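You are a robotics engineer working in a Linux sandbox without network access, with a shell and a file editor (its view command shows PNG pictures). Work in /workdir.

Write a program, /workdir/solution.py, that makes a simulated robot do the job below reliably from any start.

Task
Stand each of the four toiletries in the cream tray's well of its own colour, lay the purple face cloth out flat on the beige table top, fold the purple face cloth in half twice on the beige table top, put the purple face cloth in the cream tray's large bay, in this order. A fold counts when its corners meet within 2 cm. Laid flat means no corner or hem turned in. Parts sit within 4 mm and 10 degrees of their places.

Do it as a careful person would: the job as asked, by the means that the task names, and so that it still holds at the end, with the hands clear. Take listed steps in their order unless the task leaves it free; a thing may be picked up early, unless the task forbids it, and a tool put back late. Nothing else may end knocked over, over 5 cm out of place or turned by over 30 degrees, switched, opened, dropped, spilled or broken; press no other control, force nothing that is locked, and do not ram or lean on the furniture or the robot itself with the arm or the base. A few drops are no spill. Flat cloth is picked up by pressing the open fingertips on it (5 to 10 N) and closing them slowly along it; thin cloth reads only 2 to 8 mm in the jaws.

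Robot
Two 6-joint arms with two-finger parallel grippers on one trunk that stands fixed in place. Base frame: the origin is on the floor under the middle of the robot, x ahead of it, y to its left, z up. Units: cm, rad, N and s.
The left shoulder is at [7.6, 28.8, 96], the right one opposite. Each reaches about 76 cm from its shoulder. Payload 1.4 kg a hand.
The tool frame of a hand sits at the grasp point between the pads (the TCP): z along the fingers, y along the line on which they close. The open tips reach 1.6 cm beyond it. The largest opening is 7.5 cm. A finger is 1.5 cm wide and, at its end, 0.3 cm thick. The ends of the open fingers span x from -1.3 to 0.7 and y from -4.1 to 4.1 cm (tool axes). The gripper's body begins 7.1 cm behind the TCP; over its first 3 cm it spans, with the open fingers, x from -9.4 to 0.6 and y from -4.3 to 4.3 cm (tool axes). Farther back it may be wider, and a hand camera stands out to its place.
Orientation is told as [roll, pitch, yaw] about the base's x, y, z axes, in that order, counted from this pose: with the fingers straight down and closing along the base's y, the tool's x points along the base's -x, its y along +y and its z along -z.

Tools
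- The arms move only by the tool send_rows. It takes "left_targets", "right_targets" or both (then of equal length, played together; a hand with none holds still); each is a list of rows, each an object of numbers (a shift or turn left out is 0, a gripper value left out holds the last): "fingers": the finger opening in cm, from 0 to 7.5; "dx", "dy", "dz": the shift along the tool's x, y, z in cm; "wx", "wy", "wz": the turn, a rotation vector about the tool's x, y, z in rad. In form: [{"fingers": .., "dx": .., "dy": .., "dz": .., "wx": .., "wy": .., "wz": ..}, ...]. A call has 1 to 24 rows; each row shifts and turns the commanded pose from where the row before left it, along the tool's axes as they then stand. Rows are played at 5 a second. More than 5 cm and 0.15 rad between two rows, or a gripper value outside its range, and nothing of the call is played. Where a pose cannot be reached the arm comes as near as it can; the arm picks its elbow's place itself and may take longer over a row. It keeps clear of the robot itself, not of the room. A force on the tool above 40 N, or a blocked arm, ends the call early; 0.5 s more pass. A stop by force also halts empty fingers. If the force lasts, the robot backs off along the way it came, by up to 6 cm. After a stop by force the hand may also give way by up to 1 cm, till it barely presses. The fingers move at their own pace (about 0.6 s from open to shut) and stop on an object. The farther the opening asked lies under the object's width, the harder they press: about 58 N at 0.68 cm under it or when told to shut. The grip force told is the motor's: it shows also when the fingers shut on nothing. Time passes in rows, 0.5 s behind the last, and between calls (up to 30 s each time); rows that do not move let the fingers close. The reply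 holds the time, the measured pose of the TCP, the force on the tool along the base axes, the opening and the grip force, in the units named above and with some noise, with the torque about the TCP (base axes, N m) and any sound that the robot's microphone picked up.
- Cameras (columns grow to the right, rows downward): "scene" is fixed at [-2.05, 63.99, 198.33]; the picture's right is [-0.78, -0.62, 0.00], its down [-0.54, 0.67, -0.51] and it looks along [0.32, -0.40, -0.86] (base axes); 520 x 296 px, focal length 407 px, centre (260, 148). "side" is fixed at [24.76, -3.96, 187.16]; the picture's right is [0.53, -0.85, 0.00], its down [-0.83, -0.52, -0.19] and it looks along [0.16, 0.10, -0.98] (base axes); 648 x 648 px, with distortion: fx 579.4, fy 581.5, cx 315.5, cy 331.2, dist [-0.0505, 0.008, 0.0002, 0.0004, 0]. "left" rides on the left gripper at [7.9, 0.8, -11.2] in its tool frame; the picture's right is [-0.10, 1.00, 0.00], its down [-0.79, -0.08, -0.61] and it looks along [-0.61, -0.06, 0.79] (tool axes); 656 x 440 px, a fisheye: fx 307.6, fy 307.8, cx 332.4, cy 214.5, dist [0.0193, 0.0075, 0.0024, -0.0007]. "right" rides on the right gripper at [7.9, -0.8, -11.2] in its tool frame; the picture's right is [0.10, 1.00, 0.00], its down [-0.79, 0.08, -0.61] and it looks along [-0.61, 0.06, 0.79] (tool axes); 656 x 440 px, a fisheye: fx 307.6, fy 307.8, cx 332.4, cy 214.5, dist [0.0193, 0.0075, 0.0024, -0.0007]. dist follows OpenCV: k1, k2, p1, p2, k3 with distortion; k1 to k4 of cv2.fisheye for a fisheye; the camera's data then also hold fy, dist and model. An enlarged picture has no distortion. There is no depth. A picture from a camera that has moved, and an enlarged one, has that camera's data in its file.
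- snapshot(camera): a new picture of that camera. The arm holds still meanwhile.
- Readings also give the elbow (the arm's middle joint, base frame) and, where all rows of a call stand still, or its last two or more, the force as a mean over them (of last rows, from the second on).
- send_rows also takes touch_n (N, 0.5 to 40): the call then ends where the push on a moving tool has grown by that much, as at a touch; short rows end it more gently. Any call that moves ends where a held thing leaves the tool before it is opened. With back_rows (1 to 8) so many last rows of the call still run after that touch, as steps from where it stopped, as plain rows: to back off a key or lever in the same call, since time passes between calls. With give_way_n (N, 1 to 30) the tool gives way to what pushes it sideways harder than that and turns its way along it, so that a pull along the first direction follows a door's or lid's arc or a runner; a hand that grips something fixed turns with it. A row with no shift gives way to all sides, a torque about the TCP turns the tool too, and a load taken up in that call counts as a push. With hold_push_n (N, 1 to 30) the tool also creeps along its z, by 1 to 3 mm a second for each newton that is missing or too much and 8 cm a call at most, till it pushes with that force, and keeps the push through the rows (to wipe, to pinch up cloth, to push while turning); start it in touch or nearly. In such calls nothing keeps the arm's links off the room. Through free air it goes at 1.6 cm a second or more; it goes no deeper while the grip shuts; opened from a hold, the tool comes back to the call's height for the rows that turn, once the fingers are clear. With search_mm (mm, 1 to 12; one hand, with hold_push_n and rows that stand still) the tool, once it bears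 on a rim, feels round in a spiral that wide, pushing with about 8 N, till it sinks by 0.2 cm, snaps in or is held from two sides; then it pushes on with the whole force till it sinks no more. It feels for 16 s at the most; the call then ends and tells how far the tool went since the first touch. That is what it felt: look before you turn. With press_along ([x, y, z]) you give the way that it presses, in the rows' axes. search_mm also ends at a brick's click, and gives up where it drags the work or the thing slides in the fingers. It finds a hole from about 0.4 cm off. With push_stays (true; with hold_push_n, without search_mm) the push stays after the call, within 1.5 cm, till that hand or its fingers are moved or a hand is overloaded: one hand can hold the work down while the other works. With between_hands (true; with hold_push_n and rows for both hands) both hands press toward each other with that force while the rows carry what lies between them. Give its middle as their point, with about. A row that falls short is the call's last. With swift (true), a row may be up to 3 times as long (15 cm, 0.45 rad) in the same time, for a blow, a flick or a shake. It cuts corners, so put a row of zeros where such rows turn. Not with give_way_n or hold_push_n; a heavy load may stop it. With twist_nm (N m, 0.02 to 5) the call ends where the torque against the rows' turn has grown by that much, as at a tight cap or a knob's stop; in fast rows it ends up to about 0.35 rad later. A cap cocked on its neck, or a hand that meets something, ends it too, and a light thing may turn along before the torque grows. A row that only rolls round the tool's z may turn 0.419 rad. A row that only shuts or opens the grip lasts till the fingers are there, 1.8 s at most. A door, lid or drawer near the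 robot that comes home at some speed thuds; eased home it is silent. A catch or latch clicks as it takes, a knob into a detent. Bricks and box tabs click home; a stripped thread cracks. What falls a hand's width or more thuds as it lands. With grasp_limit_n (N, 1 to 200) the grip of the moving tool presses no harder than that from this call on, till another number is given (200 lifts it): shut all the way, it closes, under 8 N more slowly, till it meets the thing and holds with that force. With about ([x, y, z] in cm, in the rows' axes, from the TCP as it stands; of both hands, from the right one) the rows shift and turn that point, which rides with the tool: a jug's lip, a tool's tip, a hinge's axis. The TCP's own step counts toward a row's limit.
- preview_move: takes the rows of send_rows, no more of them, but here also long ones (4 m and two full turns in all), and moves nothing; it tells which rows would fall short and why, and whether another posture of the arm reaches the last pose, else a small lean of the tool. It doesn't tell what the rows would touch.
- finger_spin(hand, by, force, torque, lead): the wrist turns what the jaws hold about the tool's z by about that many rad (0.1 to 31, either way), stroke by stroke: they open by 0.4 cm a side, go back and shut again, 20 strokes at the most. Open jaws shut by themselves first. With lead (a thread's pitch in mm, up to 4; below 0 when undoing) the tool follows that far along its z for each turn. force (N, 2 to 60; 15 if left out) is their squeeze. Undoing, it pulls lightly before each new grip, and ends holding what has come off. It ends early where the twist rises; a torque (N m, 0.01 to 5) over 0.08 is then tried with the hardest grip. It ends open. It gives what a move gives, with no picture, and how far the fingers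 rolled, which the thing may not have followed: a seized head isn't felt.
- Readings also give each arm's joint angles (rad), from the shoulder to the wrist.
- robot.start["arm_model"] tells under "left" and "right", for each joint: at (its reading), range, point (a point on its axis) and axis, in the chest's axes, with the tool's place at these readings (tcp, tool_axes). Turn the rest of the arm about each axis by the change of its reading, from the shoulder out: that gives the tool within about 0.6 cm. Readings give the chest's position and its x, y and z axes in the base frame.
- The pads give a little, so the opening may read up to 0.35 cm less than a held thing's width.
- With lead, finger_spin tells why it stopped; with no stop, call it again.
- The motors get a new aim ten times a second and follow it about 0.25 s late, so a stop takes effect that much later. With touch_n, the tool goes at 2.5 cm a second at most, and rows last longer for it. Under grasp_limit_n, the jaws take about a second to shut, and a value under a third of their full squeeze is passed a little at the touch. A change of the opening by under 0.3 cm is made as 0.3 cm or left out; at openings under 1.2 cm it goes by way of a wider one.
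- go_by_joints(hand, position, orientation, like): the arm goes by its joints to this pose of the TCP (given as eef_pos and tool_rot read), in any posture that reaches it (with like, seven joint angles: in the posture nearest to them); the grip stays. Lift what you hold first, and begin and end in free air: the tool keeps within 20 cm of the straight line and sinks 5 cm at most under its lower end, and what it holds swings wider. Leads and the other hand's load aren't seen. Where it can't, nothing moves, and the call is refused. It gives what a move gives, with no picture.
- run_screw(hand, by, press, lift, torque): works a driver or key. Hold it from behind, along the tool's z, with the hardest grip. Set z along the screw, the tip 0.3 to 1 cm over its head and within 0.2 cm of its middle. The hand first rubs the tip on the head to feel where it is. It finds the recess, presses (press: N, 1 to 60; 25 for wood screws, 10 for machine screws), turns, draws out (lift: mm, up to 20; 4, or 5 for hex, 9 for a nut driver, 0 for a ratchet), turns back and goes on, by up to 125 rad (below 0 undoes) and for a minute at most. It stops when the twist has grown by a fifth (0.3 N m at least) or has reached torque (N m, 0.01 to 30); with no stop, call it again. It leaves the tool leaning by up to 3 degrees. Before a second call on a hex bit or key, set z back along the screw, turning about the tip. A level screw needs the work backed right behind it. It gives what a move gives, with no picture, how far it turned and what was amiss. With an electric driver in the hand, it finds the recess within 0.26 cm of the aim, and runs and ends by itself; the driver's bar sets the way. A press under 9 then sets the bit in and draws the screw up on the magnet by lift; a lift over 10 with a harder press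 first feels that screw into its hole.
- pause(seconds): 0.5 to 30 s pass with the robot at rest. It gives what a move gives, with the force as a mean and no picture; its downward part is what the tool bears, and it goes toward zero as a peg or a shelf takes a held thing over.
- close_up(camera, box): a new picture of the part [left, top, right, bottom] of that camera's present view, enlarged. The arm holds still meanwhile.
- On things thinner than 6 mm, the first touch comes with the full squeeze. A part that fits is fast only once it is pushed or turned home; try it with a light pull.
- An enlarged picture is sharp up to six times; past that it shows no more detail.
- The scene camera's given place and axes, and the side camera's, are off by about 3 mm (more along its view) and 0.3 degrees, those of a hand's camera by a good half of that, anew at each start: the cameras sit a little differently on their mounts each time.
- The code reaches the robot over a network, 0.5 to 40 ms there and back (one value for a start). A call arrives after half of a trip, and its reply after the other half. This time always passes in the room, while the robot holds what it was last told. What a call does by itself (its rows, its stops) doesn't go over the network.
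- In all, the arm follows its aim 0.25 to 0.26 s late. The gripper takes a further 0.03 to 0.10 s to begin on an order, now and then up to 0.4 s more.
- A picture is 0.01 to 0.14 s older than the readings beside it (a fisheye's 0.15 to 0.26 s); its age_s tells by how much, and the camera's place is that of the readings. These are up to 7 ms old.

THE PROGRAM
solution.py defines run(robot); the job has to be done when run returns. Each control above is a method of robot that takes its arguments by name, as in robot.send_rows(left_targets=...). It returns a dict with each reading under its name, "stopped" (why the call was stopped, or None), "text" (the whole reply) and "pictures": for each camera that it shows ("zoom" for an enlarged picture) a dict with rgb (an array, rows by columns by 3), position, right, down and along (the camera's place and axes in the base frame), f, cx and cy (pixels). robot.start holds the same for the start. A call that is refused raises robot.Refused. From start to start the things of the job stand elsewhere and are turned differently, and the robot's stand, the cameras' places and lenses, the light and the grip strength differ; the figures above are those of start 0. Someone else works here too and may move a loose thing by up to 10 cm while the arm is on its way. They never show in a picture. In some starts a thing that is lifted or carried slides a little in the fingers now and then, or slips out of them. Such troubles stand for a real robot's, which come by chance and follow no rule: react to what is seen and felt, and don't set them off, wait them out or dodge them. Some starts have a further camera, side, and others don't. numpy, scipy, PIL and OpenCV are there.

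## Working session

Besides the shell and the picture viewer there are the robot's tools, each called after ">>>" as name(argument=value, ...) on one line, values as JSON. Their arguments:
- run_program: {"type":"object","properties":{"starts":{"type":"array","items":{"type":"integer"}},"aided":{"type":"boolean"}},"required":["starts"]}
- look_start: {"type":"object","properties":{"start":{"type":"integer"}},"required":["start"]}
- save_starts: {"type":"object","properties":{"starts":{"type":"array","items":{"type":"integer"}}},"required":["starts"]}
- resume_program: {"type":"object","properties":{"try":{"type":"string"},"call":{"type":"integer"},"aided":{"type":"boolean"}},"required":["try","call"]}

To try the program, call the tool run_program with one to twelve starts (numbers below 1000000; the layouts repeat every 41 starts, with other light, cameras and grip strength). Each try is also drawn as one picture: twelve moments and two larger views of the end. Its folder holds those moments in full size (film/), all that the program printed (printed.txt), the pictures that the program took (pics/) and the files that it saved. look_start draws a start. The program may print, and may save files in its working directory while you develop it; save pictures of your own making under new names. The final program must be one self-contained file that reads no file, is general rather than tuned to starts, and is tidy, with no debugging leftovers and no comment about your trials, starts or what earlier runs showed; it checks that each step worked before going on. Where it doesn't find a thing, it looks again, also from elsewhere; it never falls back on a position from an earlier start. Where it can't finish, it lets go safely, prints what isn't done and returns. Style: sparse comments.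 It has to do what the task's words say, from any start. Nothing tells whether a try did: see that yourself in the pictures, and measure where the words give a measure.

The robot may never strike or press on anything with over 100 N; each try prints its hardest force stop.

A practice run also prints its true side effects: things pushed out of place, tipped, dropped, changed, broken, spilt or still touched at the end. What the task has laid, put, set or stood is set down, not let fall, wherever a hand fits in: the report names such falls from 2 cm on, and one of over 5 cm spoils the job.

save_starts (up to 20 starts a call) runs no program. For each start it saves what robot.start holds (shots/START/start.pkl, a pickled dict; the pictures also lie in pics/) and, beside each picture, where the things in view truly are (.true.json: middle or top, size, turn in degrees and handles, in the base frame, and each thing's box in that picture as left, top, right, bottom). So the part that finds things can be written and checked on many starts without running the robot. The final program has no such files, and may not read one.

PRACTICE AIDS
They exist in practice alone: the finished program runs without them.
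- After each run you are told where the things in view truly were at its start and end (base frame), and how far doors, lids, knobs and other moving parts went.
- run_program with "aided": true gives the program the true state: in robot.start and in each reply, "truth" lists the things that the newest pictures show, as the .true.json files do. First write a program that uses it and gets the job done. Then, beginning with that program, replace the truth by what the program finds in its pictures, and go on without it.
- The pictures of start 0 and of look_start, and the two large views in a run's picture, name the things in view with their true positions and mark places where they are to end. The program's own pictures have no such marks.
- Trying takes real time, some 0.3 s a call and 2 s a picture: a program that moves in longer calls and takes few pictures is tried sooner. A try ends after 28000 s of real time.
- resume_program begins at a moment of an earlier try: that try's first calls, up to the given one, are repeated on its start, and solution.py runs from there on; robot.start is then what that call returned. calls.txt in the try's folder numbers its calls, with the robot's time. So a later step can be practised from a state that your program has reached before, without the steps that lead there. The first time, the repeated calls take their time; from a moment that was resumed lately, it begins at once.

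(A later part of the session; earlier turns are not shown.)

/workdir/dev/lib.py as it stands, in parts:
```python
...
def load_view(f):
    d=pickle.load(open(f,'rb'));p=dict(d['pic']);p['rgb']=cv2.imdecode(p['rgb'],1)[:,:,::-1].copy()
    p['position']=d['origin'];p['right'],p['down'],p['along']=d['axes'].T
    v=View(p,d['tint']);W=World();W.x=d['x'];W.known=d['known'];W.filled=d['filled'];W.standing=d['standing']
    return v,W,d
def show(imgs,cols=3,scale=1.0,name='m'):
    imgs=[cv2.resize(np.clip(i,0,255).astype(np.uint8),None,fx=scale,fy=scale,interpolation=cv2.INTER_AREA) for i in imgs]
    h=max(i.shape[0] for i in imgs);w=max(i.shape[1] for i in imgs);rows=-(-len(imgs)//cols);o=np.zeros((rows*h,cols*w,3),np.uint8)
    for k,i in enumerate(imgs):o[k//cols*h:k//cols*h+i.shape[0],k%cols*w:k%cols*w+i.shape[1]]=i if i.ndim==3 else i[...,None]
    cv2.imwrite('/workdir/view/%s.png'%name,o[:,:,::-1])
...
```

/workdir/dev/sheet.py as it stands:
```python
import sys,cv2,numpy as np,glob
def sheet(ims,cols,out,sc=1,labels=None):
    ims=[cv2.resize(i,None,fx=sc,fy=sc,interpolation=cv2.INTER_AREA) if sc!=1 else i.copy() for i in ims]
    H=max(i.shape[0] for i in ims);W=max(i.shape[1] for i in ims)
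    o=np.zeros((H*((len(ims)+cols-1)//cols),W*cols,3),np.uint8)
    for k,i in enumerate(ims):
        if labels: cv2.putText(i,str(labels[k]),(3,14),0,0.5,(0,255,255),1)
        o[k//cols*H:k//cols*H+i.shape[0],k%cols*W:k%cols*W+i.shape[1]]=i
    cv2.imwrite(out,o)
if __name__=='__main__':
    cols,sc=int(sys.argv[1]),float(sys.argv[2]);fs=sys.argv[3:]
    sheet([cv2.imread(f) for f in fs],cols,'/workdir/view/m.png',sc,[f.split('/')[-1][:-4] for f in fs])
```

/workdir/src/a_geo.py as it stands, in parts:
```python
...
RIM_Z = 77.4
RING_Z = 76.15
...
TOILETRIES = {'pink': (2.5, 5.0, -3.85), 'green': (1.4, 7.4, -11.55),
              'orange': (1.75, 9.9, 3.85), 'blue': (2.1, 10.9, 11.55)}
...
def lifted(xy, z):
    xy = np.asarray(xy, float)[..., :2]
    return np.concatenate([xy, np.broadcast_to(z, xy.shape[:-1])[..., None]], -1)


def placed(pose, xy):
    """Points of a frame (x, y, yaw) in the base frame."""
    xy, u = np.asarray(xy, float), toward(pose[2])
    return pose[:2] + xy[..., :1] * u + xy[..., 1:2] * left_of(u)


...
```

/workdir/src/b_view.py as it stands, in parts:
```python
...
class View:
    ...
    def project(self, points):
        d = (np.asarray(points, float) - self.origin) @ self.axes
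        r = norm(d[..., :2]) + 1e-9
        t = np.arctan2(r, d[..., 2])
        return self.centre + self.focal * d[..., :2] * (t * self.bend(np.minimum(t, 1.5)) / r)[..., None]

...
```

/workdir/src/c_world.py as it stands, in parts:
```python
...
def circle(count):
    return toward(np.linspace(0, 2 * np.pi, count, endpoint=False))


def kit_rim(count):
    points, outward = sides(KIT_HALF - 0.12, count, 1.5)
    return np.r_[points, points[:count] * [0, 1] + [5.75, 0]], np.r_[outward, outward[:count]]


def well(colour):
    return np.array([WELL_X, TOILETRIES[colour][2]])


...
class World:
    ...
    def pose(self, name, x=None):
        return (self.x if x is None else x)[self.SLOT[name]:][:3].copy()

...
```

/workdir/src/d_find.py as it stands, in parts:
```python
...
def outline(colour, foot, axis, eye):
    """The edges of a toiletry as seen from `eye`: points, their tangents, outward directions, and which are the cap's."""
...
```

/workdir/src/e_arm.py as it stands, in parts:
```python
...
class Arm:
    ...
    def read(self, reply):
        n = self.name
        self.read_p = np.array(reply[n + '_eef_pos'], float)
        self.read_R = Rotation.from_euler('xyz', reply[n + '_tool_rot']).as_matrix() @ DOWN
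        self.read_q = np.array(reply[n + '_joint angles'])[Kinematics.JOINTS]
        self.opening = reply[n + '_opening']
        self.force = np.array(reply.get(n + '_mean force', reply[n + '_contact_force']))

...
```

>>> run_program(starts=[6,10,11,12,28,36], aided=true)

```text
start 6: the program ran to its end; ended at 281 s after 179 calls; force stops 0; side effects: none; picture: runs/017_start6/film.png
truly, at the start (base frame, cm): cream shower kit tray middle [43.0, 37.5, 75.7], turned -79.0 degrees; shower gel bottle middle [40.8, -32.5, 79.8], turned -90.0 degrees; shampoo bottle middle [40.9, -24.5, 79.3], turned -90.0 degrees; hand cream jar middle [32.9, -24.4, 76.9], turned -90.0 degrees; deodorant stick middle [32.8, -32.4, 78.1], turned -90.0 degrees; purple face cloth middle [61.6, -26.5, 75.9], its own corners [[61.2, -25.7, 74.2], [68.8, -16.4, 74.3], [60.4, -35.8, 74.3], [46.8, -27.6, 74.4]], 36% lying open; beige table top top [59.5, 18.0, 74.0], turned -90.0 degrees; cream tray's large bay top [42.2, 41.7, 74.4], turned -79.0 degrees; glass cleaner trigger middle [39.4, -58.6, 108.2], turned to -0.0 degrees (shut 0.0, open 20.0); glass cleaner spray middle [42.8, -59.0, 99.0], turned -6.0 degrees; descaler trigger middle [40.1, -69.2, 108.2], turned to -0.0 degrees (shut 0.0, open 20.0); descaler spray middle [43.4, -68.5, 99.0], turned 13.0 degrees; sanitiser trigger middle [52.4, -57.8, 108.2], turned to -0.0 degrees (shut 0.0, open 20.0); sanitiser spray middle [55.8, -58.1, 99.0], turned -5.0 degrees; red toiletry tray middle [36.9, -28.5, 74.6], turned -90.0 degrees; degreaser trigger middle [53.0, -67.6, 108.2], turned to -0.0 degrees (shut 0.0, open 20.0)
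truly, at the end (base frame, cm): cream shower kit tray middle [43.0, 37.5, 75.7], turned -79.0 degrees; shower gel bottle middle [56.1, 29.8, 79.8], turned 5.0 degrees; shampoo bottle middle [48.6, 28.3, 79.3], turned -50.0 degrees; hand cream jar middle [41.1, 27.0, 76.9], turned -107.0 degrees; deodorant stick middle [33.7, 25.4, 78.1], turned 8.0 degrees; purple face cloth middle [42.8, 0.3, 74.3], its own corners [[57.3, 15.4, 74.7], [57.4, -14.4, 74.4], [28.1, -14.4, 74.6], [28.2, 14.5, 74.4]], 97% lying open; beige table top top [59.5, 18.0, 74.0], turned -90.0 degrees; cream tray's large bay top [42.2, 41.7, 74.4], turned -79.0 degrees; glass cleaner trigger middle [39.4, -58.6, 108.2], turned to -0.0 degrees (shut 0.0, open 20.0); glass cleaner spray middle [42.8, -59.0, 99.0], turned -6.0 degrees; descaler spray middle [43.4, -68.5, 99.0], turned 13.0 degrees; red toiletry tray middle [36.9, -28.5, 74.6], turned -90.0 degrees; sanitiser trigger middle [52.4, -57.8, 108.2], turned to -0.0 degrees (shut 0.0, open 20.0); sanitiser spray middle [55.8, -58.1, 99.0], turned -5.0 degrees; degreaser trigger middle [53.0, -67.6, 108.2], turned to -0.0 degrees (shut 0.0, open 20.0); toilet gel bottle middle [44.7, -78.9, 97.4], turned 15.0 degrees
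truly, parts that move: glass cleaner trigger turns from 0 (shut) to 20 (open) degrees: -0 at the start, -0 to -0 on the way, -0 at the end; descaler trigger turns from 0 (shut) to 20 (open) degrees: -0 at the start, -0 to -0 on the way, -0 at the end; sanitiser trigger turns from 0 (shut) to 20 (open) degrees: -0 at the start, -0 to -0 on the way, -0 at the end; degreaser trigger turns from 0 (shut) to 20 (open) degrees: -0 at the start, -0 to -0 on the way, -0 at the end; bathroom cleaner trigger turns from 0 (shut) to 20 (open) degrees: -0 at the start, -0 to -0 on the way, -0 at the end
flat
filled ['blue', 'green', 'orange', 'pink'] 280.8 179 594

start 10: the program ran to its end; ended at 210 s after 146 calls; force stops 1, the hardest at 40 N; side effects: none; picture: runs/017_start10/film.png
truly, at the start (base frame, cm): cream shower kit tray middle [42.9, 34.6, 75.7], turned -81.0 degrees; shower gel bottle middle [38.7, -31.9, 79.8], turned -73.0 degrees; shampoo bottle middle [36.4, -24.3, 79.3], turned -73.0 degrees; hand cream jar middle [28.7, -26.6, 76.9], turned -73.0 degrees; deodorant stick middle [31.0, -34.3, 78.1], turned -73.0 degrees; purple face cloth middle [59.4, -23.6, 75.9], its own corners [[60.0, -22.0, 74.3], [72.5, -20.6, 74.3], [53.2, -33.4, 74.3], [46.2, -14.2, 74.4]], 40% lying open; beige table top top [59.5, 18.0, 74.0], turned -90.0 degrees; cream tray's large bay top [42.3, 38.9, 74.4], turned -81.0 degrees; red toiletry tray middle [33.7, -29.3, 74.6], turned -73.0 degrees
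truly, at the end (base frame, cm): cream shower kit tray middle [42.9, 34.6, 75.7], turned -81.0 degrees; shower gel bottle middle [58.4, 24.8, 78.9], turned 56.0 degrees; shampoo bottle middle [48.2, 25.4, 79.3], turned -32.0 degrees; hand cream jar middle [28.7, -26.6, 76.9], turned -73.0 degrees; deodorant stick middle [33.2, 22.9, 78.1], turned 61.0 degrees; purple face cloth middle [59.4, -23.6, 75.9], its own corners [[60.0, -22.0, 74.3], [72.5, -20.6, 74.3], [53.2, -33.4, 74.3], [46.2, -14.2, 74.4]], 40% lying open; beige table top top [59.5, 18.0, 74.0], turned -90.0 degrees; cream tray's large bay top [42.3, 38.9, 74.4], turned -81.0 degrees; leaflet middle [75.3, 24.0, 87.3], turned -98.0 degrees; glass cleaner trigger middle [39.4, -58.6, 108.2], turned to -0.0 degrees (shut 0.0, open 20.0); glass cleaner spray middle [42.8, -59.0, 99.0], turned -6.0 degrees; descaler spray middle [43.4, -68.5, 99.0], turned 13.0 degrees; red toiletry tray middle [33.7, -29.3, 74.6], turned -73.0 degrees; sanitiser trigger middle [52.4, -57.8, 108.2], turned to -0.0 degrees (shut 0.0, open 20.0); sanitiser spray middle [55.8, -58.1, 99.0], turned -5.0 degrees; degreaser trigger middle [53.0, -67.6, 108.2], turned to -0.0 degrees (shut 0.0, open 20.0)
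truly, parts that move: glass cleaner trigger turns from 0 (shut) to 20 (open) degrees: -0 at the start, -0 to -0 on the way, -0 at the end; sanitiser trigger turns from 0 (shut) to 20 (open) degrees: -0 at the start, -0 to -0 on the way, -0 at the end; degreaser trigger turns from 0 (shut) to 20 (open) degrees: -0 at the start, -0 to -0 on the way, -0 at the end; descaler trigger turns from 0 (shut) to 20 (open) degrees: -0 at the start, -0 to -0 on the way, -0 at the end
TROUBLE the pink one is not where it was
TROUBLE no toiletry can be reached
TROUBLE no toiletry can be reached
TROUBLE no toiletry can be reached
TROUBLE no toiletry can be reached
TROUBLE no toiletry can be reached
TROUBLE no toiletry can be reached
TROUBLE no toiletry can be reached
TROUBLE no free way for the left hand
TROUBLE no free way for the left hand
TROUBLE no free way for the left hand
TROUBLE no free way for the left hand
TROUBLE no free way for the left hand
TROUBLE no free way for the left hand
TROUBLE no free way for the left hand
Traceback (most recent call last):
  File "solution.py", line 1638, in run
    bot.park(*bot.arms)
    ~~~~~~~~^^^^^^^^^^^
  File "solution.py", line 934, in park
    self.go(goals, rest=0)
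    ~~~~~~~^^^^^^^^^^^^^^^
  File "solution.py", line 915, in go
    raise Trouble(f'no free way for the {arm.name} hand')
<run_path>.Trouble: no free way for the left hand

filled ['blue', 'green', 'orange'] 210.1 146 408

start 11: the program ran to its end; ended at 206 s after 170 calls; force stops 0; side effects: none; picture: runs/017_start11/film.png
truly, at the start (base frame, cm): cream shower kit tray middle [48.0, 39.6, 75.7], turned 6.0 degrees; shower gel bottle middle [39.3, -31.5, 79.8], turned -101.0 degrees; shampoo bottle middle [40.9, -23.6, 79.3], turned -101.0 degrees; hand cream jar middle [33.1, -22.1, 76.9], turned -101.0 degrees; deodorant stick middle [31.5, -29.9, 78.1], turned -101.0 degrees; purple face cloth middle [64.1, -28.3, 75.8], its own corners [[64.4, -27.1, 74.2], [75.4, -22.6, 74.3], [61.1, -39.6, 73.5], [48.7, -23.3, 74.4]], 38% lying open; beige table top top [64.5, 23.0, 74.0], turned -90.0 degrees; cream tray's large bay top [43.7, 39.2, 74.4], turned 6.0 degrees; red toiletry tray middle [36.2, -26.8, 74.6], turned -101.0 degrees; glass cleaner trigger middle [44.4, -53.6, 108.2], turned to -0.0 degrees (shut 0.0, open 20.0); glass cleaner spray middle [47.8, -54.0, 99.0], turned -6.0 degrees
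truly, at the end (base frame, cm): cream shower kit tray middle [48.0, 39.6, 75.7], turned 6.0 degrees; shower gel bottle middle [56.9, 52.0, 79.8], turned 15.0 degrees; shampoo bottle middle [41.2, -15.9, 76.3], turned 126.0 degrees; hand cream jar middle [58.8, 36.3, 77.8], turned -34.0 degrees; deodorant stick middle [31.5, -29.9, 78.1], turned -101.0 degrees; purple face cloth middle [64.1, -28.3, 75.8], its own corners [[64.4, -27.1, 74.2], [75.4, -22.6, 74.3], [61.1, -39.6, 73.5], [48.7, -23.3, 74.4]], 38% lying open; beige table top top [64.5, 23.0, 74.0], turned -90.0 degrees; cream tray's large bay top [43.8, 39.2, 74.4], turned 6.0 degrees; glass cleaner trigger middle [44.4, -53.6, 108.2], turned to -0.0 degrees (shut 0.0, open 20.0); glass cleaner spray middle [47.8, -54.0, 99.0], turned -6.0 degrees; descaler trigger middle [45.1, -64.2, 108.2], turned to -0.0 degrees (shut 0.0, open 20.0); leaflet middle [81.2, 31.1, 87.3], turned -88.0 degrees; descaler spray middle [48.4, -63.5, 99.0], turned 13.0 degrees; red toiletry tray middle [36.2, -26.8, 74.6], turned -101.0 degrees; sanitiser trigger middle [57.4, -52.8, 108.2], turned to -0.0 degrees (shut 0.0, open 20.0); toilet gel bottle middle [49.7, -73.9, 97.4], turned 15.0 degrees
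truly, parts that move: glass cleaner trigger turns from 0 (shut) to 20 (open) degrees: -0 at the start, -0 to -0 on the way, -0 at the end; sanitiser trigger turns from 0 (shut) to 20 (open) degrees: -0 at the start, -0 to -0 on the way, -0 at the end; descaler trigger turns from 0 (shut) to 20 (open) degrees: -0 at the start, -0 to -0 on the way, -0 at the end
TROUBLE the pink one does not go into its well
TROUBLE the green one is not where it was
TROUBLE the orange one is not where it was
TROUBLE no toiletry can be reached
TROUBLE no toiletry can be reached
TROUBLE no toiletry can be reached
TROUBLE no toiletry can be reached
TROUBLE no toiletry can be reached
TROUBLE no toiletry can be reached
TROUBLE no toiletry can be reached
TROUBLE no free way for the left hand
TROUBLE no free way for the left hand
TROUBLE no free way for the left hand
TROUBLE no free way for the left hand
TROUBLE no free way for the left hand
TROUBLE no free way for the left hand
TROUBLE no free way for the left hand
Traceback (most recent call last):
  File "solution.py", line 1638, in run
    bot.park(*bot.arms)
    ~~~~~~~~^^^^^^^^^^^
  File "solution.py", line 934, in park
    self.go(goals, rest=0)
    ~~~~~~~^^^^^^^^^^^^^^^
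  File "solution.py", line 915, in go
    raise Trouble(f'no free way for the {arm.name} hand')
<run_path>.Trouble: no free way for the left hand

filled ['blue', 'pink'] 205.8 170 415

start 12: the program ran to its end; ended at 436 s after 324 calls; force stops 1, the hardest at 40 N; side effects: none; picture: runs/017_start12/film.png
truly, at the start (base frame, cm): cream shower kit tray middle [37.9, 51.9, 75.7], turned 9.0 degrees; shower gel bottle middle [34.0, -19.5, 79.8], turned -94.0 degrees; shampoo bottle middle [34.5, -11.5, 79.3], turned -94.0 degrees; hand cream jar middle [26.5, -11.0, 76.9], turned -94.0 degrees; deodorant stick middle [26.0, -19.0, 78.1], turned -94.0 degrees; purple face cloth middle [56.8, -11.8, 75.7], its own corners [[56.4, -10.2, 74.3], [66.5, -3.2, 74.3], [50.0, -18.2, 74.3], [41.3, -11.9, 74.5]], 39% lying open; beige table top top [54.5, 33.0, 74.0], turned -90.0 degrees; cream tray's large bay top [33.6, 51.2, 74.4], turned 9.0 degrees; red toiletry tray middle [30.2, -15.3, 74.6], turned -94.0 degrees; glass cleaner trigger middle [34.4, -43.6, 108.2], turned to -0.0 degrees (shut 0.0, open 20.0); glass cleaner spray middle [37.8, -44.0, 99.0], turned -6.0 degrees
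truly, at the end (base frame, cm): cream shower kit tray middle [37.9, 51.9, 75.7], turned 9.0 degrees; shower gel bottle middle [44.8, 61.5, 78.5], turned -14.0 degrees; shampoo bottle middle [47.1, 57.1, 79.3], turned -6.0 degrees; hand cream jar middle [48.4, 49.8, 76.9], turned 7.0 degrees; deodorant stick middle [49.5, 42.2, 78.1], turned -10.0 degrees; purple face cloth middle [39.0, 12.6, 74.4], its own corners [[25.0, -1.2, 75.2], [48.0, -2.0, 74.4], [46.6, 27.1, 74.3], [24.5, 26.7, 75.0]], 88% lying open; beige table top top [54.5, 33.0, 74.0], turned -90.0 degrees; cream tray's large bay top [33.6, 51.2, 74.4], turned 9.0 degrees; glass cleaner trigger middle [34.4, -43.6, 108.2], turned to -0.0 degrees (shut 0.0, open 20.0); glass cleaner spray middle [37.8, -44.0, 99.0], turned -6.0 degrees; descaler trigger middle [35.2, -54.2, 108.2], turned to -0.0 degrees (shut 0.0, open 20.0); descaler spray middle [38.5, -53.5, 99.0], turned 13.0 degrees; toilet gel bottle middle [39.7, -63.9, 97.4], turned 15.0 degrees; sanitiser trigger middle [47.4, -42.8, 108.2], turned to -0.0 degrees (shut 0.0, open 20.0); degreaser trigger middle [48.0, -52.6, 108.2], turned to -0.0 degrees (shut 0.0, open 20.0); sanitiser spray middle [50.8, -43.1, 99.0], turned -5.0 degrees
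truly, parts that move: glass cleaner trigger turns from 0 (shut) to 20 (open) degrees: -0 at the start, -0 to -0 on the way, -0 at the end; sanitiser trigger turns from 0 (shut) to 20 (open) degrees: -0 at the start, -0 to -0 on the way, -0 at the end; descaler trigger turns from 0 (shut) to 20 (open) degrees: -0 at the start, -0 to -0 on the way, -0 at the end; degreaser trigger turns from 0 (shut) to 20 (open) degrees: -0 at the start, -0 to -0 on the way, -0 at the end; bathroom cleaner trigger turns from 0 (shut) to 20 (open) degrees: -0 at the start, -0 to -0 on the way, -0 at the end
TROUBLE the blue one does not go into its well
TROUBLE stopped on the way: row 13 (row 13: the arm would meet the other arm; short by 1.6 cm and 0.017 rad)
TROUBLE stopped with the cloth: stopped in row 4 (right hand): the held thing left the tool; the commanded pose is now the measured one
filled ['blue', 'green', 'orange', 'pink'] 436.3 324 1038

start 28: the program ran to its end; ended at 386 s after 296 calls; force stops 0; side effects: kit cloth is still touched; picture: runs/017_start28/film.png
truly, at the start (base frame, cm): cream shower kit tray middle [46.8, 28.7, 75.7], turned -80.0 degrees; shower gel bottle middle [41.1, -41.6, 79.8], turned -87.0 degrees; shampoo bottle middle [40.7, -33.6, 79.3], turned -87.0 degrees; hand cream jar middle [32.7, -34.0, 76.9], turned -87.0 degrees; deodorant stick middle [33.1, -42.0, 78.1], turned -87.0 degrees; purple face cloth middle [67.5, -27.9, 75.9], its own corners [[68.3, -27.4, 74.2], [79.7, -24.4, 74.3], [61.7, -36.2, 74.3], [54.3, -20.8, 74.4]], 34% lying open; beige table top top [64.5, 13.0, 74.0], turned -90.0 degrees; cream tray's large bay top [46.0, 32.9, 74.4], turned -80.0 degrees; glass cleaner trigger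 middle [44.4, -63.6, 108.2], turned to -0.0 degrees (shut 0.0, open 20.0); red toiletry tray middle [36.9, -37.8, 74.6], turned -87.0 degrees; glass cleaner spray middle [47.8, -64.0, 99.0], turned -6.0 degrees; descaler spray middle [48.4, -73.5, 99.0], turned 13.0 degrees; descaler trigger middle [45.1, -74.2, 108.2], turned to -0.0 degrees (shut 0.0, open 20.0); sanitiser trigger middle [57.4, -62.8, 108.2], turned to -0.0 degrees (shut 0.0, open 20.0); sanitiser spray middle [60.8, -63.1, 99.0], turned -5.0 degrees; toilet gel bottle middle [49.7, -83.9, 97.4], turned 15.0 degrees
truly, at the end (base frame, cm): cream shower kit tray middle [46.8, 28.7, 75.7], turned -80.0 degrees; shower gel bottle middle [65.8, 20.8, 79.1], turned 156.0 degrees; shampoo bottle middle [52.3, 19.4, 79.3], turned -2.0 degrees; hand cream jar middle [40.8, 15.8, 78.0], turned 18.0 degrees; deodorant stick middle [36.9, 17.1, 78.3], turned 25.0 degrees; purple face cloth middle [39.0, -7.3, 74.5], its own corners [[32.5, -21.0, 74.9], [49.6, -21.8, 74.1], [52.6, 4.4, 74.3], [34.3, 8.1, 75.2]], 79% lying open; beige table top top [64.5, 13.0, 74.0], turned -90.0 degrees; cream tray's large bay top [46.0, 32.9, 74.4], turned -80.0 degrees; red toiletry tray middle [36.9, -37.8, 74.6], turned -87.0 degrees; leaflet middle [79.6, 27.1, 87.3], turned -93.0 degrees
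truly, parts that move: glass cleaner trigger turns from 0 (shut) to 20 (open) degrees: -0 at the start, -0 to -0 on the way, -0 at the end; descaler trigger turns from 0 (shut) to 20 (open) degrees: -0 at the start, -0 to -0 on the way, -0 at the end; sanitiser trigger turns from 0 (shut) to 20 (open) degrees: -0 at the start, -0 to -0 on the way, -0 at the end; bathroom cleaner trigger turns from 0 (shut) to 20 (open) degrees: -0 at the start, -0 to -0 on the way, -0 at the end; degreaser trigger turns from 0 (shut) to 20 (open) degrees: -0 at the start, -0 to -0 on the way, -0 at the end
TROUBLE the pink one does not go into its well
TROUBLE stopped with the cloth: stopped in row 5 (right hand): the held thing left the tool; the commanded pose is now the measured one
self.close_on(spots)
  File "solution.py", line 1352, in close_on
    trace('pinch', bot, spots)
    ~~~~~^^^^^^^^^^^^^^^^^^^^^
  File "solution.py", line 1600, in trace
    say(' PINCH', [(m.name[0], m.opening, (m.tip - lifted(xy, 0)).round(1).tolist(), m.force.round().tolist(), round(math.degrees(facing(R))), round(math.degrees(math.acos(-R[2, 2])))) for m, (xy, R) in a[0].items()])
                                                                                                                                                                  ~~~~~~~~~^^^^^^^^^^
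ValueError: math domain error

filled ['blue', 'green', 'orange', 'pink'] 386.4 296 815

start 36: the program ran to its end; ended at 261 s after 145 calls; force stops 0; side effects: none; picture: runs/017_start36/film.png
truly, at the start (base frame, cm): cream shower kit tray middle [47.5, 30.4, 75.7], turned -80.0 degrees; shower gel bottle middle [39.9, -38.0, 79.8], turned -88.0 degrees; shampoo bottle middle [39.6, -30.0, 79.3], turned -88.0 degrees; hand cream jar middle [31.6, -30.3, 76.9], turned -88.0 degrees; deodorant stick middle [31.9, -38.3, 78.1], turned -88.0 degrees; purple face cloth middle [64.8, -29.3, 76.0], its own corners [[65.9, -29.3, 74.2], [76.8, -26.3, 74.4], [60.2, -38.4, 74.3], [51.2, -22.5, 74.5]], 33% lying open; beige table top top [64.5, 13.0, 74.0], turned -90.0 degrees; cream tray's large bay top [46.8, 34.6, 74.4], turned -80.0 degrees; red toiletry tray middle [35.7, -34.2, 74.6], turned -88.0 degrees; glass cleaner spray middle [47.8, -64.0, 99.0], turned -6.0 degrees; sanitiser trigger middle [57.4, -62.8, 108.2], turned to -0.0 degrees (shut 0.0, open 20.0); sanitiser spray middle [60.8, -63.1, 99.0], turned -5.0 degrees
truly, at the end (base frame, cm): cream shower kit tray middle [47.5, 30.4, 75.7], turned -80.0 degrees; shower gel bottle middle [60.6, 23.7, 80.3], turned 1.0 degrees; shampoo bottle middle [53.0, 21.3, 79.3], turned -5.0 degrees; hand cream jar middle [31.6, -30.3, 76.9], turned -88.0 degrees; deodorant stick middle [38.0, 18.5, 78.1], turned 47.0 degrees; purple face cloth middle [42.8, -5.1, 74.3], its own corners [[57.7, -19.6, 74.7], [28.7, -19.1, 74.3], [28.1, 9.2, 74.3], [56.7, 10.1, 74.5]], 97% lying open; beige table top top [64.5, 13.0, 74.0], turned -90.0 degrees; cream tray's large bay top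 [46.8, 34.6, 74.4], turned -80.0 degrees; red toiletry tray middle [35.7, -34.2, 74.6], turned -88.0 degrees; glass cleaner trigger middle [44.4, -63.6, 108.2], turned to -0.0 degrees (shut 0.0, open 20.0); glass cleaner spray middle [47.8, -64.0, 99.0], turned -6.0 degrees; descaler spray middle [48.4, -73.5, 99.0], turned 13.0 degrees
truly, parts that move: sanitiser trigger turns from 0 (shut) to 20 (open) degrees: -0 at the start, -0 to -0 on the way, -0 at the end; glass cleaner trigger turns from 0 (shut) to 20 (open) degrees: -0 at the start, -0 to -0 on the way, -0 at the end; descaler trigger turns from 0 (shut) to 20 (open) degrees: -0 at the start, -0 to -0 on the way, -0 at the end; bathroom cleaner trigger turns from 0 (shut) to 20 (open) degrees: -0 at the start, -0 to -0 on the way, -0 at the end; degreaser trigger turns from 0 (shut) to 20 (open) degrees: -0 at the start, -0 to -0 on the way, -0 at the end
TROUBLE the pink one is not where it was
TROUBLE stopped on the way: row 15 (row 15: the arm can't take that pose from this posture; short by 0.8 cm and 0.017 rad)
TROUBLE no toiletry can be reached
TROUBLE no toiletry can be reached
TROUBLE no toiletry can be reached
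TROUBLE no toiletry can be reached
TROUBLE no toiletry can be reached
TROUBLE no toiletry can be reached
flat
filled ['blue', 'green', 'orange'] 261.2 145 548
```

```bash
cd /workdir; for s in 10 11; do echo == $s; grep -E "load|let go|carry|TROUBLE|stopped|found" runs/017_start$s/log.txt | uniq -f1 | cut -c1-170 | sed 's/  */ /g' | head -34; done
```

```text
== 10
 18.8 found {'pink': array([ 28.95, -26.9 , 74.41]), 'orange': array([ 36.71, -24.39, 74.27]), 'blue': array([ 38.96, -32.17, 74.45]), 'green': array([ 31.3 , -34.51, 
 18.8 carry pink left None
 33.2 TROUBLE the pink one is not where it was
 34.7 carry green right None
 59.6 load green off [-0.05 -0.48] z 78.43 tilt [0.89 0.87] moved [-0.01 0.06 0.05] share 0.52 true [ 0.04 -0.72] [78.5, 85.9] 1
 61.8 load green off [0.33 0.3 ] z 76.38 tilt [-0.01 -0.03] moved [ 0.14 0.36 -0.47] share 0.48 true [ 0.24 -0.42] [76.9, 84.3] 0
 66.0 load green off [-0.1 0.07] z 76.75 tilt [-0.1 -0.43] moved [-0.08 -0.09 0.02] share 0.35 true [-0.06 -0.62] [77.2, 84.6] 1
 70.2 load green off [-0.16 -0.1 ] z 76.49 tilt [ 0.4 -0.2] moved [-0.07 -0.05 -0.03] share 0.33 true [-0.16 -0.82] [77.0, 84.4] 0
 81.4 let go green [33.28 23.12 74.4 ] None
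 81.4 carry orange left None
110.4 load orange off [-0.33 -0.04] z 78.74 tilt [1.73 0.9 ] moved [ 0.04 -0.11 0.28] share 0.86 true [-0.27 0.07] [78.5, 88.6] 3
113.5 load orange off [-0.08 0.17] z 76.8 tilt [-0.19 -0.16] moved [-0.04 0.06 -0.05] share 0.57 true [0.03 0.17] [76.7, 86.6] 1
114.8 load orange off [-0.05 -0.06] z 76.82 tilt [0.11 0.05] moved [-0.02 -0. -0.03] share 0.54 true [ 0.03 -0.03] [76.7, 86.7] 1
116.1 load orange off [0.03 0.04] z 76.84 tilt [ 0.24 -0.33] moved [ 0.05 -0.04 -0.02] share 0.57 true [0.03 0.07] [76.7, 86.7] 1
122.8 let go orange [48.47 25.39 74.4 ] [48.32 25.48 74.38]
122.8 carry blue right [35. 6. 74.]
141.6 load blue off [-21.38 -20.72] z 76.21 tilt [0.42 1.08] moved [0.05 0.04 0.03] share 0.86 true [-21.17 -20.73] [76.2, 87.2] 1
147.8 let go blue [35. 6. 74.] [35.03 5.94 73.93]
147.8 carry blue left None
170.1 load blue off [0.05 0.23] z 77.72 tilt [4.63 0.11] moved [ 0.42 0.2 -0.85] share 0.64 true [-0.47 0.17] [78.7, 89.8] 1
174.2 load blue off [0.54 0.05] z 76.41 tilt [-2.02 -0.83] moved [ 0.39 0.08 -0.54] share 0.68 true [-0.87 -0.03] [77.8, 89.0] 4
178.2 load blue off [ 0.09 -0.07] z 76.75 tilt [-0.87 -0.48] moved [ 0.04 -0.02 0.01] share 0.65 true [-1.17 -0.13] [78.3, 89.3] 2
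181.2 load blue off [ 0.12 -0.03] z 76.85 tilt [-0.19 -0.06] moved [ 0.04 0.03 -0.04] share 0.65 true [-1.07 -0.03] [78.4, 89.5] 1
190.6 let go blue [56.02 26.57 74.4 ] None
190.6 TROUBLE no toiletry can be reached
194.1 send 128 [('l', 2, [60.9, 25.83, 96.25], 5.41, [-33.0, 4.0, -21.0])] stopped in row 2 (left hand): the force on the tool passed its limit at 40 N (the readings ar
194.1 TROUBLE no toiletry can be reached
197.0 TROUBLE no free way for the left hand
199.5 send 134 [('l', 3, [60.06, 25.94, 103.21], 3.5, [-1.0, -0.0, -1.0]), ('r', 3, [16.31, -46.07, 100.98], 3.54, [0.0, 1.0, -1.0])] stopped in row 2 (left hand): the 
199.5 TROUBLE no free way for the left hand
== 11
 17.2 found {'pink': array([ 33.22, -21.98, 74.34]), 'blue': array([ 39.52, -31.4 , 74.37]), 'orange': array([ 41.15, -23.44, 74.26]), 'green': array([ 31.65, -29.78, 
 17.2 carry pink left None
 39.1 load pink off [-0.54 -0.31] z 78.93 tilt [0.82 0.35] moved [-0.09 -0.01 0.29] share 0.73 true [-0.45 -0.32] [78.8, 83.9] 1
 43.2 load pink off [-0.38 0.03] z 76.96 tilt [-0.44 -0.84] moved [-0.21 -0.03 0.21] share 0.79 true [-0.05 0.08] [76.7, 81.8] 0
 45.5 load pink off [ 0.05 -0.06] z 77.01 tilt [-0.05 -0.27] moved [-0. 0. 0.01] share 0.83 true [ 0.35 -0.02] [76.7, 81.8] 1
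 49.7 load pink off [-0.04 0.18] z 76.65 tilt [-0.01 -0.7 ] moved [ 0. 0.05 -0.05] share 0.67 true [0.25 0.28] [76.3, 81.4] 2
 57.3 load pink off [ 0.03 -0.08] z 77.01 tilt [0.09 0.2 ] moved [ 0.04 -0.02 0.02] share 0.83 true [ 0.35 -0.02] [76.9, 82.1] 2
 61.5 load pink off [0.23 0.01] z 77.48 tilt [-1.4 0.76] moved [ 0.03 -0.06 0.05] share 0.76 true [0.45 0.08] [77.1, 82.2] 2
 62.9 load pink off [-0.02 0.1 ] z 76.84 tilt [-0.47 -0.61] moved [-0.03 0.06 0.01] share 0.81 true [0.25 0.18] [76.4, 81.6] 2
 67.0 load pink off [-0.1 -0.13] z 76.75 tilt [ 0.37 -0.51] moved [-0.01 -0.01 0.01] share 0.68 true [ 0.25 -0.02] [76.2, 81.6] 3
 72.9 load pink off [ 0.26 -0.23] z 77.74 tilt [-0.16 0.88] moved [ 0.02 -0.01 -0.04] share 0.72 true [ 0.55 -0.12] [77.3, 82.5] 3
 77.1 load pink off [0. 0.02] z 76.78 tilt [0.44 0.15] moved [ 0. -0.02 0.02] share 0.75 true [0.25 0.08] [76.3, 81.6] 3
 80.9 load pink off [-0.5 -0.06] z 75.78 tilt [1.18 1. ] moved [-0. -0.01 -0.55] share 0.31 true [-0.15 -0.02] [75.8, 81.2] 4
 85.1 load pink off [0.04 0.05] z 76.97 tilt [-0.95 0.76] moved [ 0.01 -0.03 -0.02] share 0.83 true [0.25 0.18] [76.6, 81.8] 2
 89.0 load pink off [-0.64 -0.2 ] z 75.91 tilt [-0.19 0.33] moved [-0.14 -0.03 -0.4 ] share 0.3 true [-0.15 -0.12] [75.8, 81.2] 3
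 93.2 load pink off [ 0.11 -0.03] z 77.04 tilt [0.27 0.37] moved [0.01 0.01 0.02] share 0.75 true [ 0.35 -0.02] [76.5, 81.8] 3
 97.4 load pink off [-0.17 -0.05] z 76.75 tilt [ 0.39 -1.65] moved [-0.02 0.04 0.02] share 0.62 true [ 0.15 -0.02] [76.3, 81.6] 3
101.6 load pink off [0.22 0.02] z 77.21 tilt [-0.77 -0.84] moved [-0.03 0.01 0.04] share 0.71 true [0.45 0.08] [76.7, 81.9] 3
109.4 TROUBLE the pink one does not go into its well
110.3 carry green left None
117.6 TROUBLE the green one is not where it was
118.8 carry orange left None
121.3 TROUBLE the orange one is not where it was
122.6 carry blue right [35. 6. 74.]
143.0 load blue off [-22.01 -46.64] z 75.71 tilt [0.21 0.77] moved [-0.02 0.1 0.04] share 0.7 true [-21.74 -46.63] [75.5, 86.5] 1
149.1 let go blue [35. 6. 74.] [35.16 6.05 73.96]
149.1 carry blue left None
172.4 load blue off [-0.23 -0.44] z 78.53 tilt [1.01 0.3 ] moved [-0.11 -0.06 0.26] share 0.79 true [-0.04 -0.43] [78.3, 89.4] 2
176.6 load blue off [-0.12 -0.11] z 76.73 tilt [-0.51 0.26] moved [-0.09 -0.06 0.12] share 0.68 true [ 0.06 -0.03] [76.4, 87.4] 1
178.9 load blue off [-0.08 0.1 ] z 77.04 tilt [-0.42 0.09] moved [-0.1 -0.03 0.18] share 0.69 true [0.26 0.17] [76.6, 87.6] 1
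180.3 load blue off [-0.03 -0.01] z 76.96 tilt [0.53 0.07] moved [-0.06 0. 0.08] share 0.71 true [0.36 0.07] [76.4, 87.4] 1
186.8 let go blue [56.76 52.24 74.4 ] [56.72 52.13 74.41]
186.8 TROUBLE no toiletry can be reached
192.8 TROUBLE no free way for the left hand
```

```bash
cd /workdir && cat > dev/held.py <<'E'
exec(open('/workdir/dev/lib.py').read())
I=[]
for f in sys.argv[2:]:
    v,W,d=load_view('runs/%s.pkl'%f);im=v.raw.copy();p,R=d['pose']
    if d['held']:
        c,foot,axis=d['held'];foot,axis=p+R@foot,R@axis
        for u in v.project(outline(c,foot,axis,v.origin)[0]):cv2.circle(im,tuple(u.astype(int).tolist()),1,(0,255,255),-1)
    for c in TOILETRIES:
        for u in v.project(lifted(placed(W.pose('kit'),well(c)+circle(24)*(TOILETRIES[c][0]+.5)),RING_Z)):cv2.circle(im,tuple(u.astype(int).tolist()),1,(255,255,0),-1)
    for u in v.project(lifted(placed(W.pose('kit'),kit_rim(20)[0]),RIM_Z)):cv2.circle(im,tuple(u.astype(int).tolist()),1,(255,0,0),-1)
    I.append(im[:290,110:550])
show(I,3,float(sys.argv[1]))
E
grep -B1 -E " load " runs/017_start10/log.txt | grep look | cut -c1-120; grep -B1 -E " load " runs/017_start11/log.txt | grep look | head -4| cut -c1-120;  grep -B1 -E "not where" runs/017_start{10,11,36}/log.txt | grep look | cut -c1-120
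```

```text
 59.6  look 12 right [31] {'kit'} kit [43.23 34.7   4.87] red [ 33.85 -29.52   0.29] sl [-0.   0.3  0.2  0.1  0.1 -0.2] 
 61.8  look 13 right [42] {'kit'} kit [43.21 34.74  4.87] red [ 33.83 -29.5    0.29] sl [-0.2  0.3  0.2  0.   0.  -0.1] 
 66.0  look 14 right [33] {'kit'} kit [43.2  34.76  4.86] red [ 33.82 -29.49   0.29] sl [-0.1  0.3  0.1  0.   0.1 -0.1] 
 70.2  look 15 right [26] {'kit'} kit [43.18 34.76  4.86] red [ 33.82 -29.48   0.29] sl [-0.   0.2  0.1 -0.  -0.  -0.1] 
110.4  look 18 left [] {'kit'} kit [43.13 34.74  4.86] red [ 33.78 -29.6    0.29] sl [-0.   0.  -0.   0.   0.2 -0.1] rea
113.5  look 19 left [] {'kit'} kit [43.14 34.72  4.86] red [ 33.79 -29.6    0.29] sl [-0.1  0.   0.   0.   0.2 -0.1] rea
114.8  look 20 left [] {'kit'} kit [43.14 34.71  4.86] red [ 33.79 -29.6    0.29] sl [-0.   0.   0.   0.1  0.2 -0.1] rea
116.1  look 21 left [] {'kit'} kit [43.15 34.69  4.86] red [ 33.8  -29.6    0.29] sl [-0.1  0.   0.   0.   0.2 -0.1] rea
141.6  look 24 right [42] {'kit'} kit [43.14 34.66  4.87] red [ 33.64 -29.55   0.3 ] sl [0.  0.1 0.1 0.  0.1 0. ] real 2
170.1  look 27 left [] {'kit'} kit [43.13 34.66  4.87] red [ 33.64 -29.54   0.3 ] sl [0.  0.  0.  0.  0.1 0.1] real 340
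174.2  look 28 left [] {'kit'} kit [43.11 34.66  4.87] red [ 33.64 -29.54   0.3 ] sl [ 0.   0.1  0.  -0.   0.1 -0. ] rea
178.2  look 29 left [] {'kit'} kit [43.1  34.67  4.87] red [ 33.64 -29.54   0.3 ] sl [ 0.1  0.1  0.   0.   0.1 -0. ] rea
181.2  look 30 left [] {'kit'} kit [43.09 34.7   4.87] red [ 33.64 -29.53   0.3 ] sl [0.1 0.  0.  0.  0.1 0. ] real 365
 39.1  look 10 left [] {'kit'} kit [48.11 39.7   0.1 ] red [ 36.37 -26.72  -0.2 ] sl [ 0.1 -0.1 -0.   0.1 -0.   0.1] rea
 43.2  look 11 left [] {'kit'} kit [48.09 39.73  0.1 ] red [ 36.37 -26.7   -0.2 ] sl [ 0.1  0.1  0.   0.  -0.   0.1] rea
 45.5  look 12 left [] {'kit'} kit [48.09 39.77  0.1 ] red [ 36.37 -26.69  -0.2 ] sl [ 0.2 -0.1 -0.   0.1  0.   0.1] rea
 49.7  look 13 left [] {'kit'} kit [48.09 39.78  0.1 ] red [ 36.37 -26.68  -0.2 ] sl [ 0.  -0.1 -0.   0.1 -0.   0.1] rea
runs/017_start10/log.txt- 33.2  look 10 left [] set() kit [43.21 34.6   4.87] red [ 33.99 -29.62   0.3 ] sl [-0.1 -0.  -
runs/017_start11/log.txt-117.6  look 26 left [] set() kit [48.13 39.85  0.1 ] red [ 36.38 -26.67  -0.2 ] sl [0. 0. 0. 0.
runs/017_start11/log.txt-121.3  look 27 left [] set() kit [48.12 39.86  0.1 ] red [ 36.32 -26.66  -0.2 ] sl [-0.1 -0.  -
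runs/017_start36/log.txt- 70.3  look 13 left [35] set() kit [47.59 30.67  4.87] red [ 35.96 -34.14   0.04] sl [-0.   0.2
```

```bash
cd /workdir; ls; wc -l src/*.py dev/*.py
```

```text
__pycache__
dev
mk.sh
old
pics
runs
shots
solution.py
src
start0
view
   158 src/a_geo.py
   129 src/b_view.py
   351 src/c_world.py
    92 src/d_find.py
   116 src/e_arm.py
   115 src/f_bot.py
   225 src/g_toiletries.py
    87 src/h_outline.py
   129 src/i_hands.py
   125 src/j_cloth.py
    75 src/x_trace.py
    24 src/y_bottles.py
    39 src/y_flat.py
    26 dev/bot.py
    26 dev/cal.py
    34 dev/calib0.py
    31 dev/calib1.py
    22 dev/cam0.py
    47 dev/fake.py
    34 dev/fakecloth.py
    12 dev/finds.py
    22 dev/glob0.py
    45 dev/glob1.py
    37 dev/glob2.py
    52 dev/glob3.py
    12 dev/held.py
    45 dev/kin0.py
    41 dev/layouts.py
    29 dev/lib.py
    15 dev/maps.py
    14 dev/mont.py
    27 dev/place.py
    30 dev/ringfit.py
    12 dev/sheet.py
    42 dev/sift0.py
    15 dev/summ.py
     7 dev/t.py
    71 dev/trayfit.py
  2413 total
```

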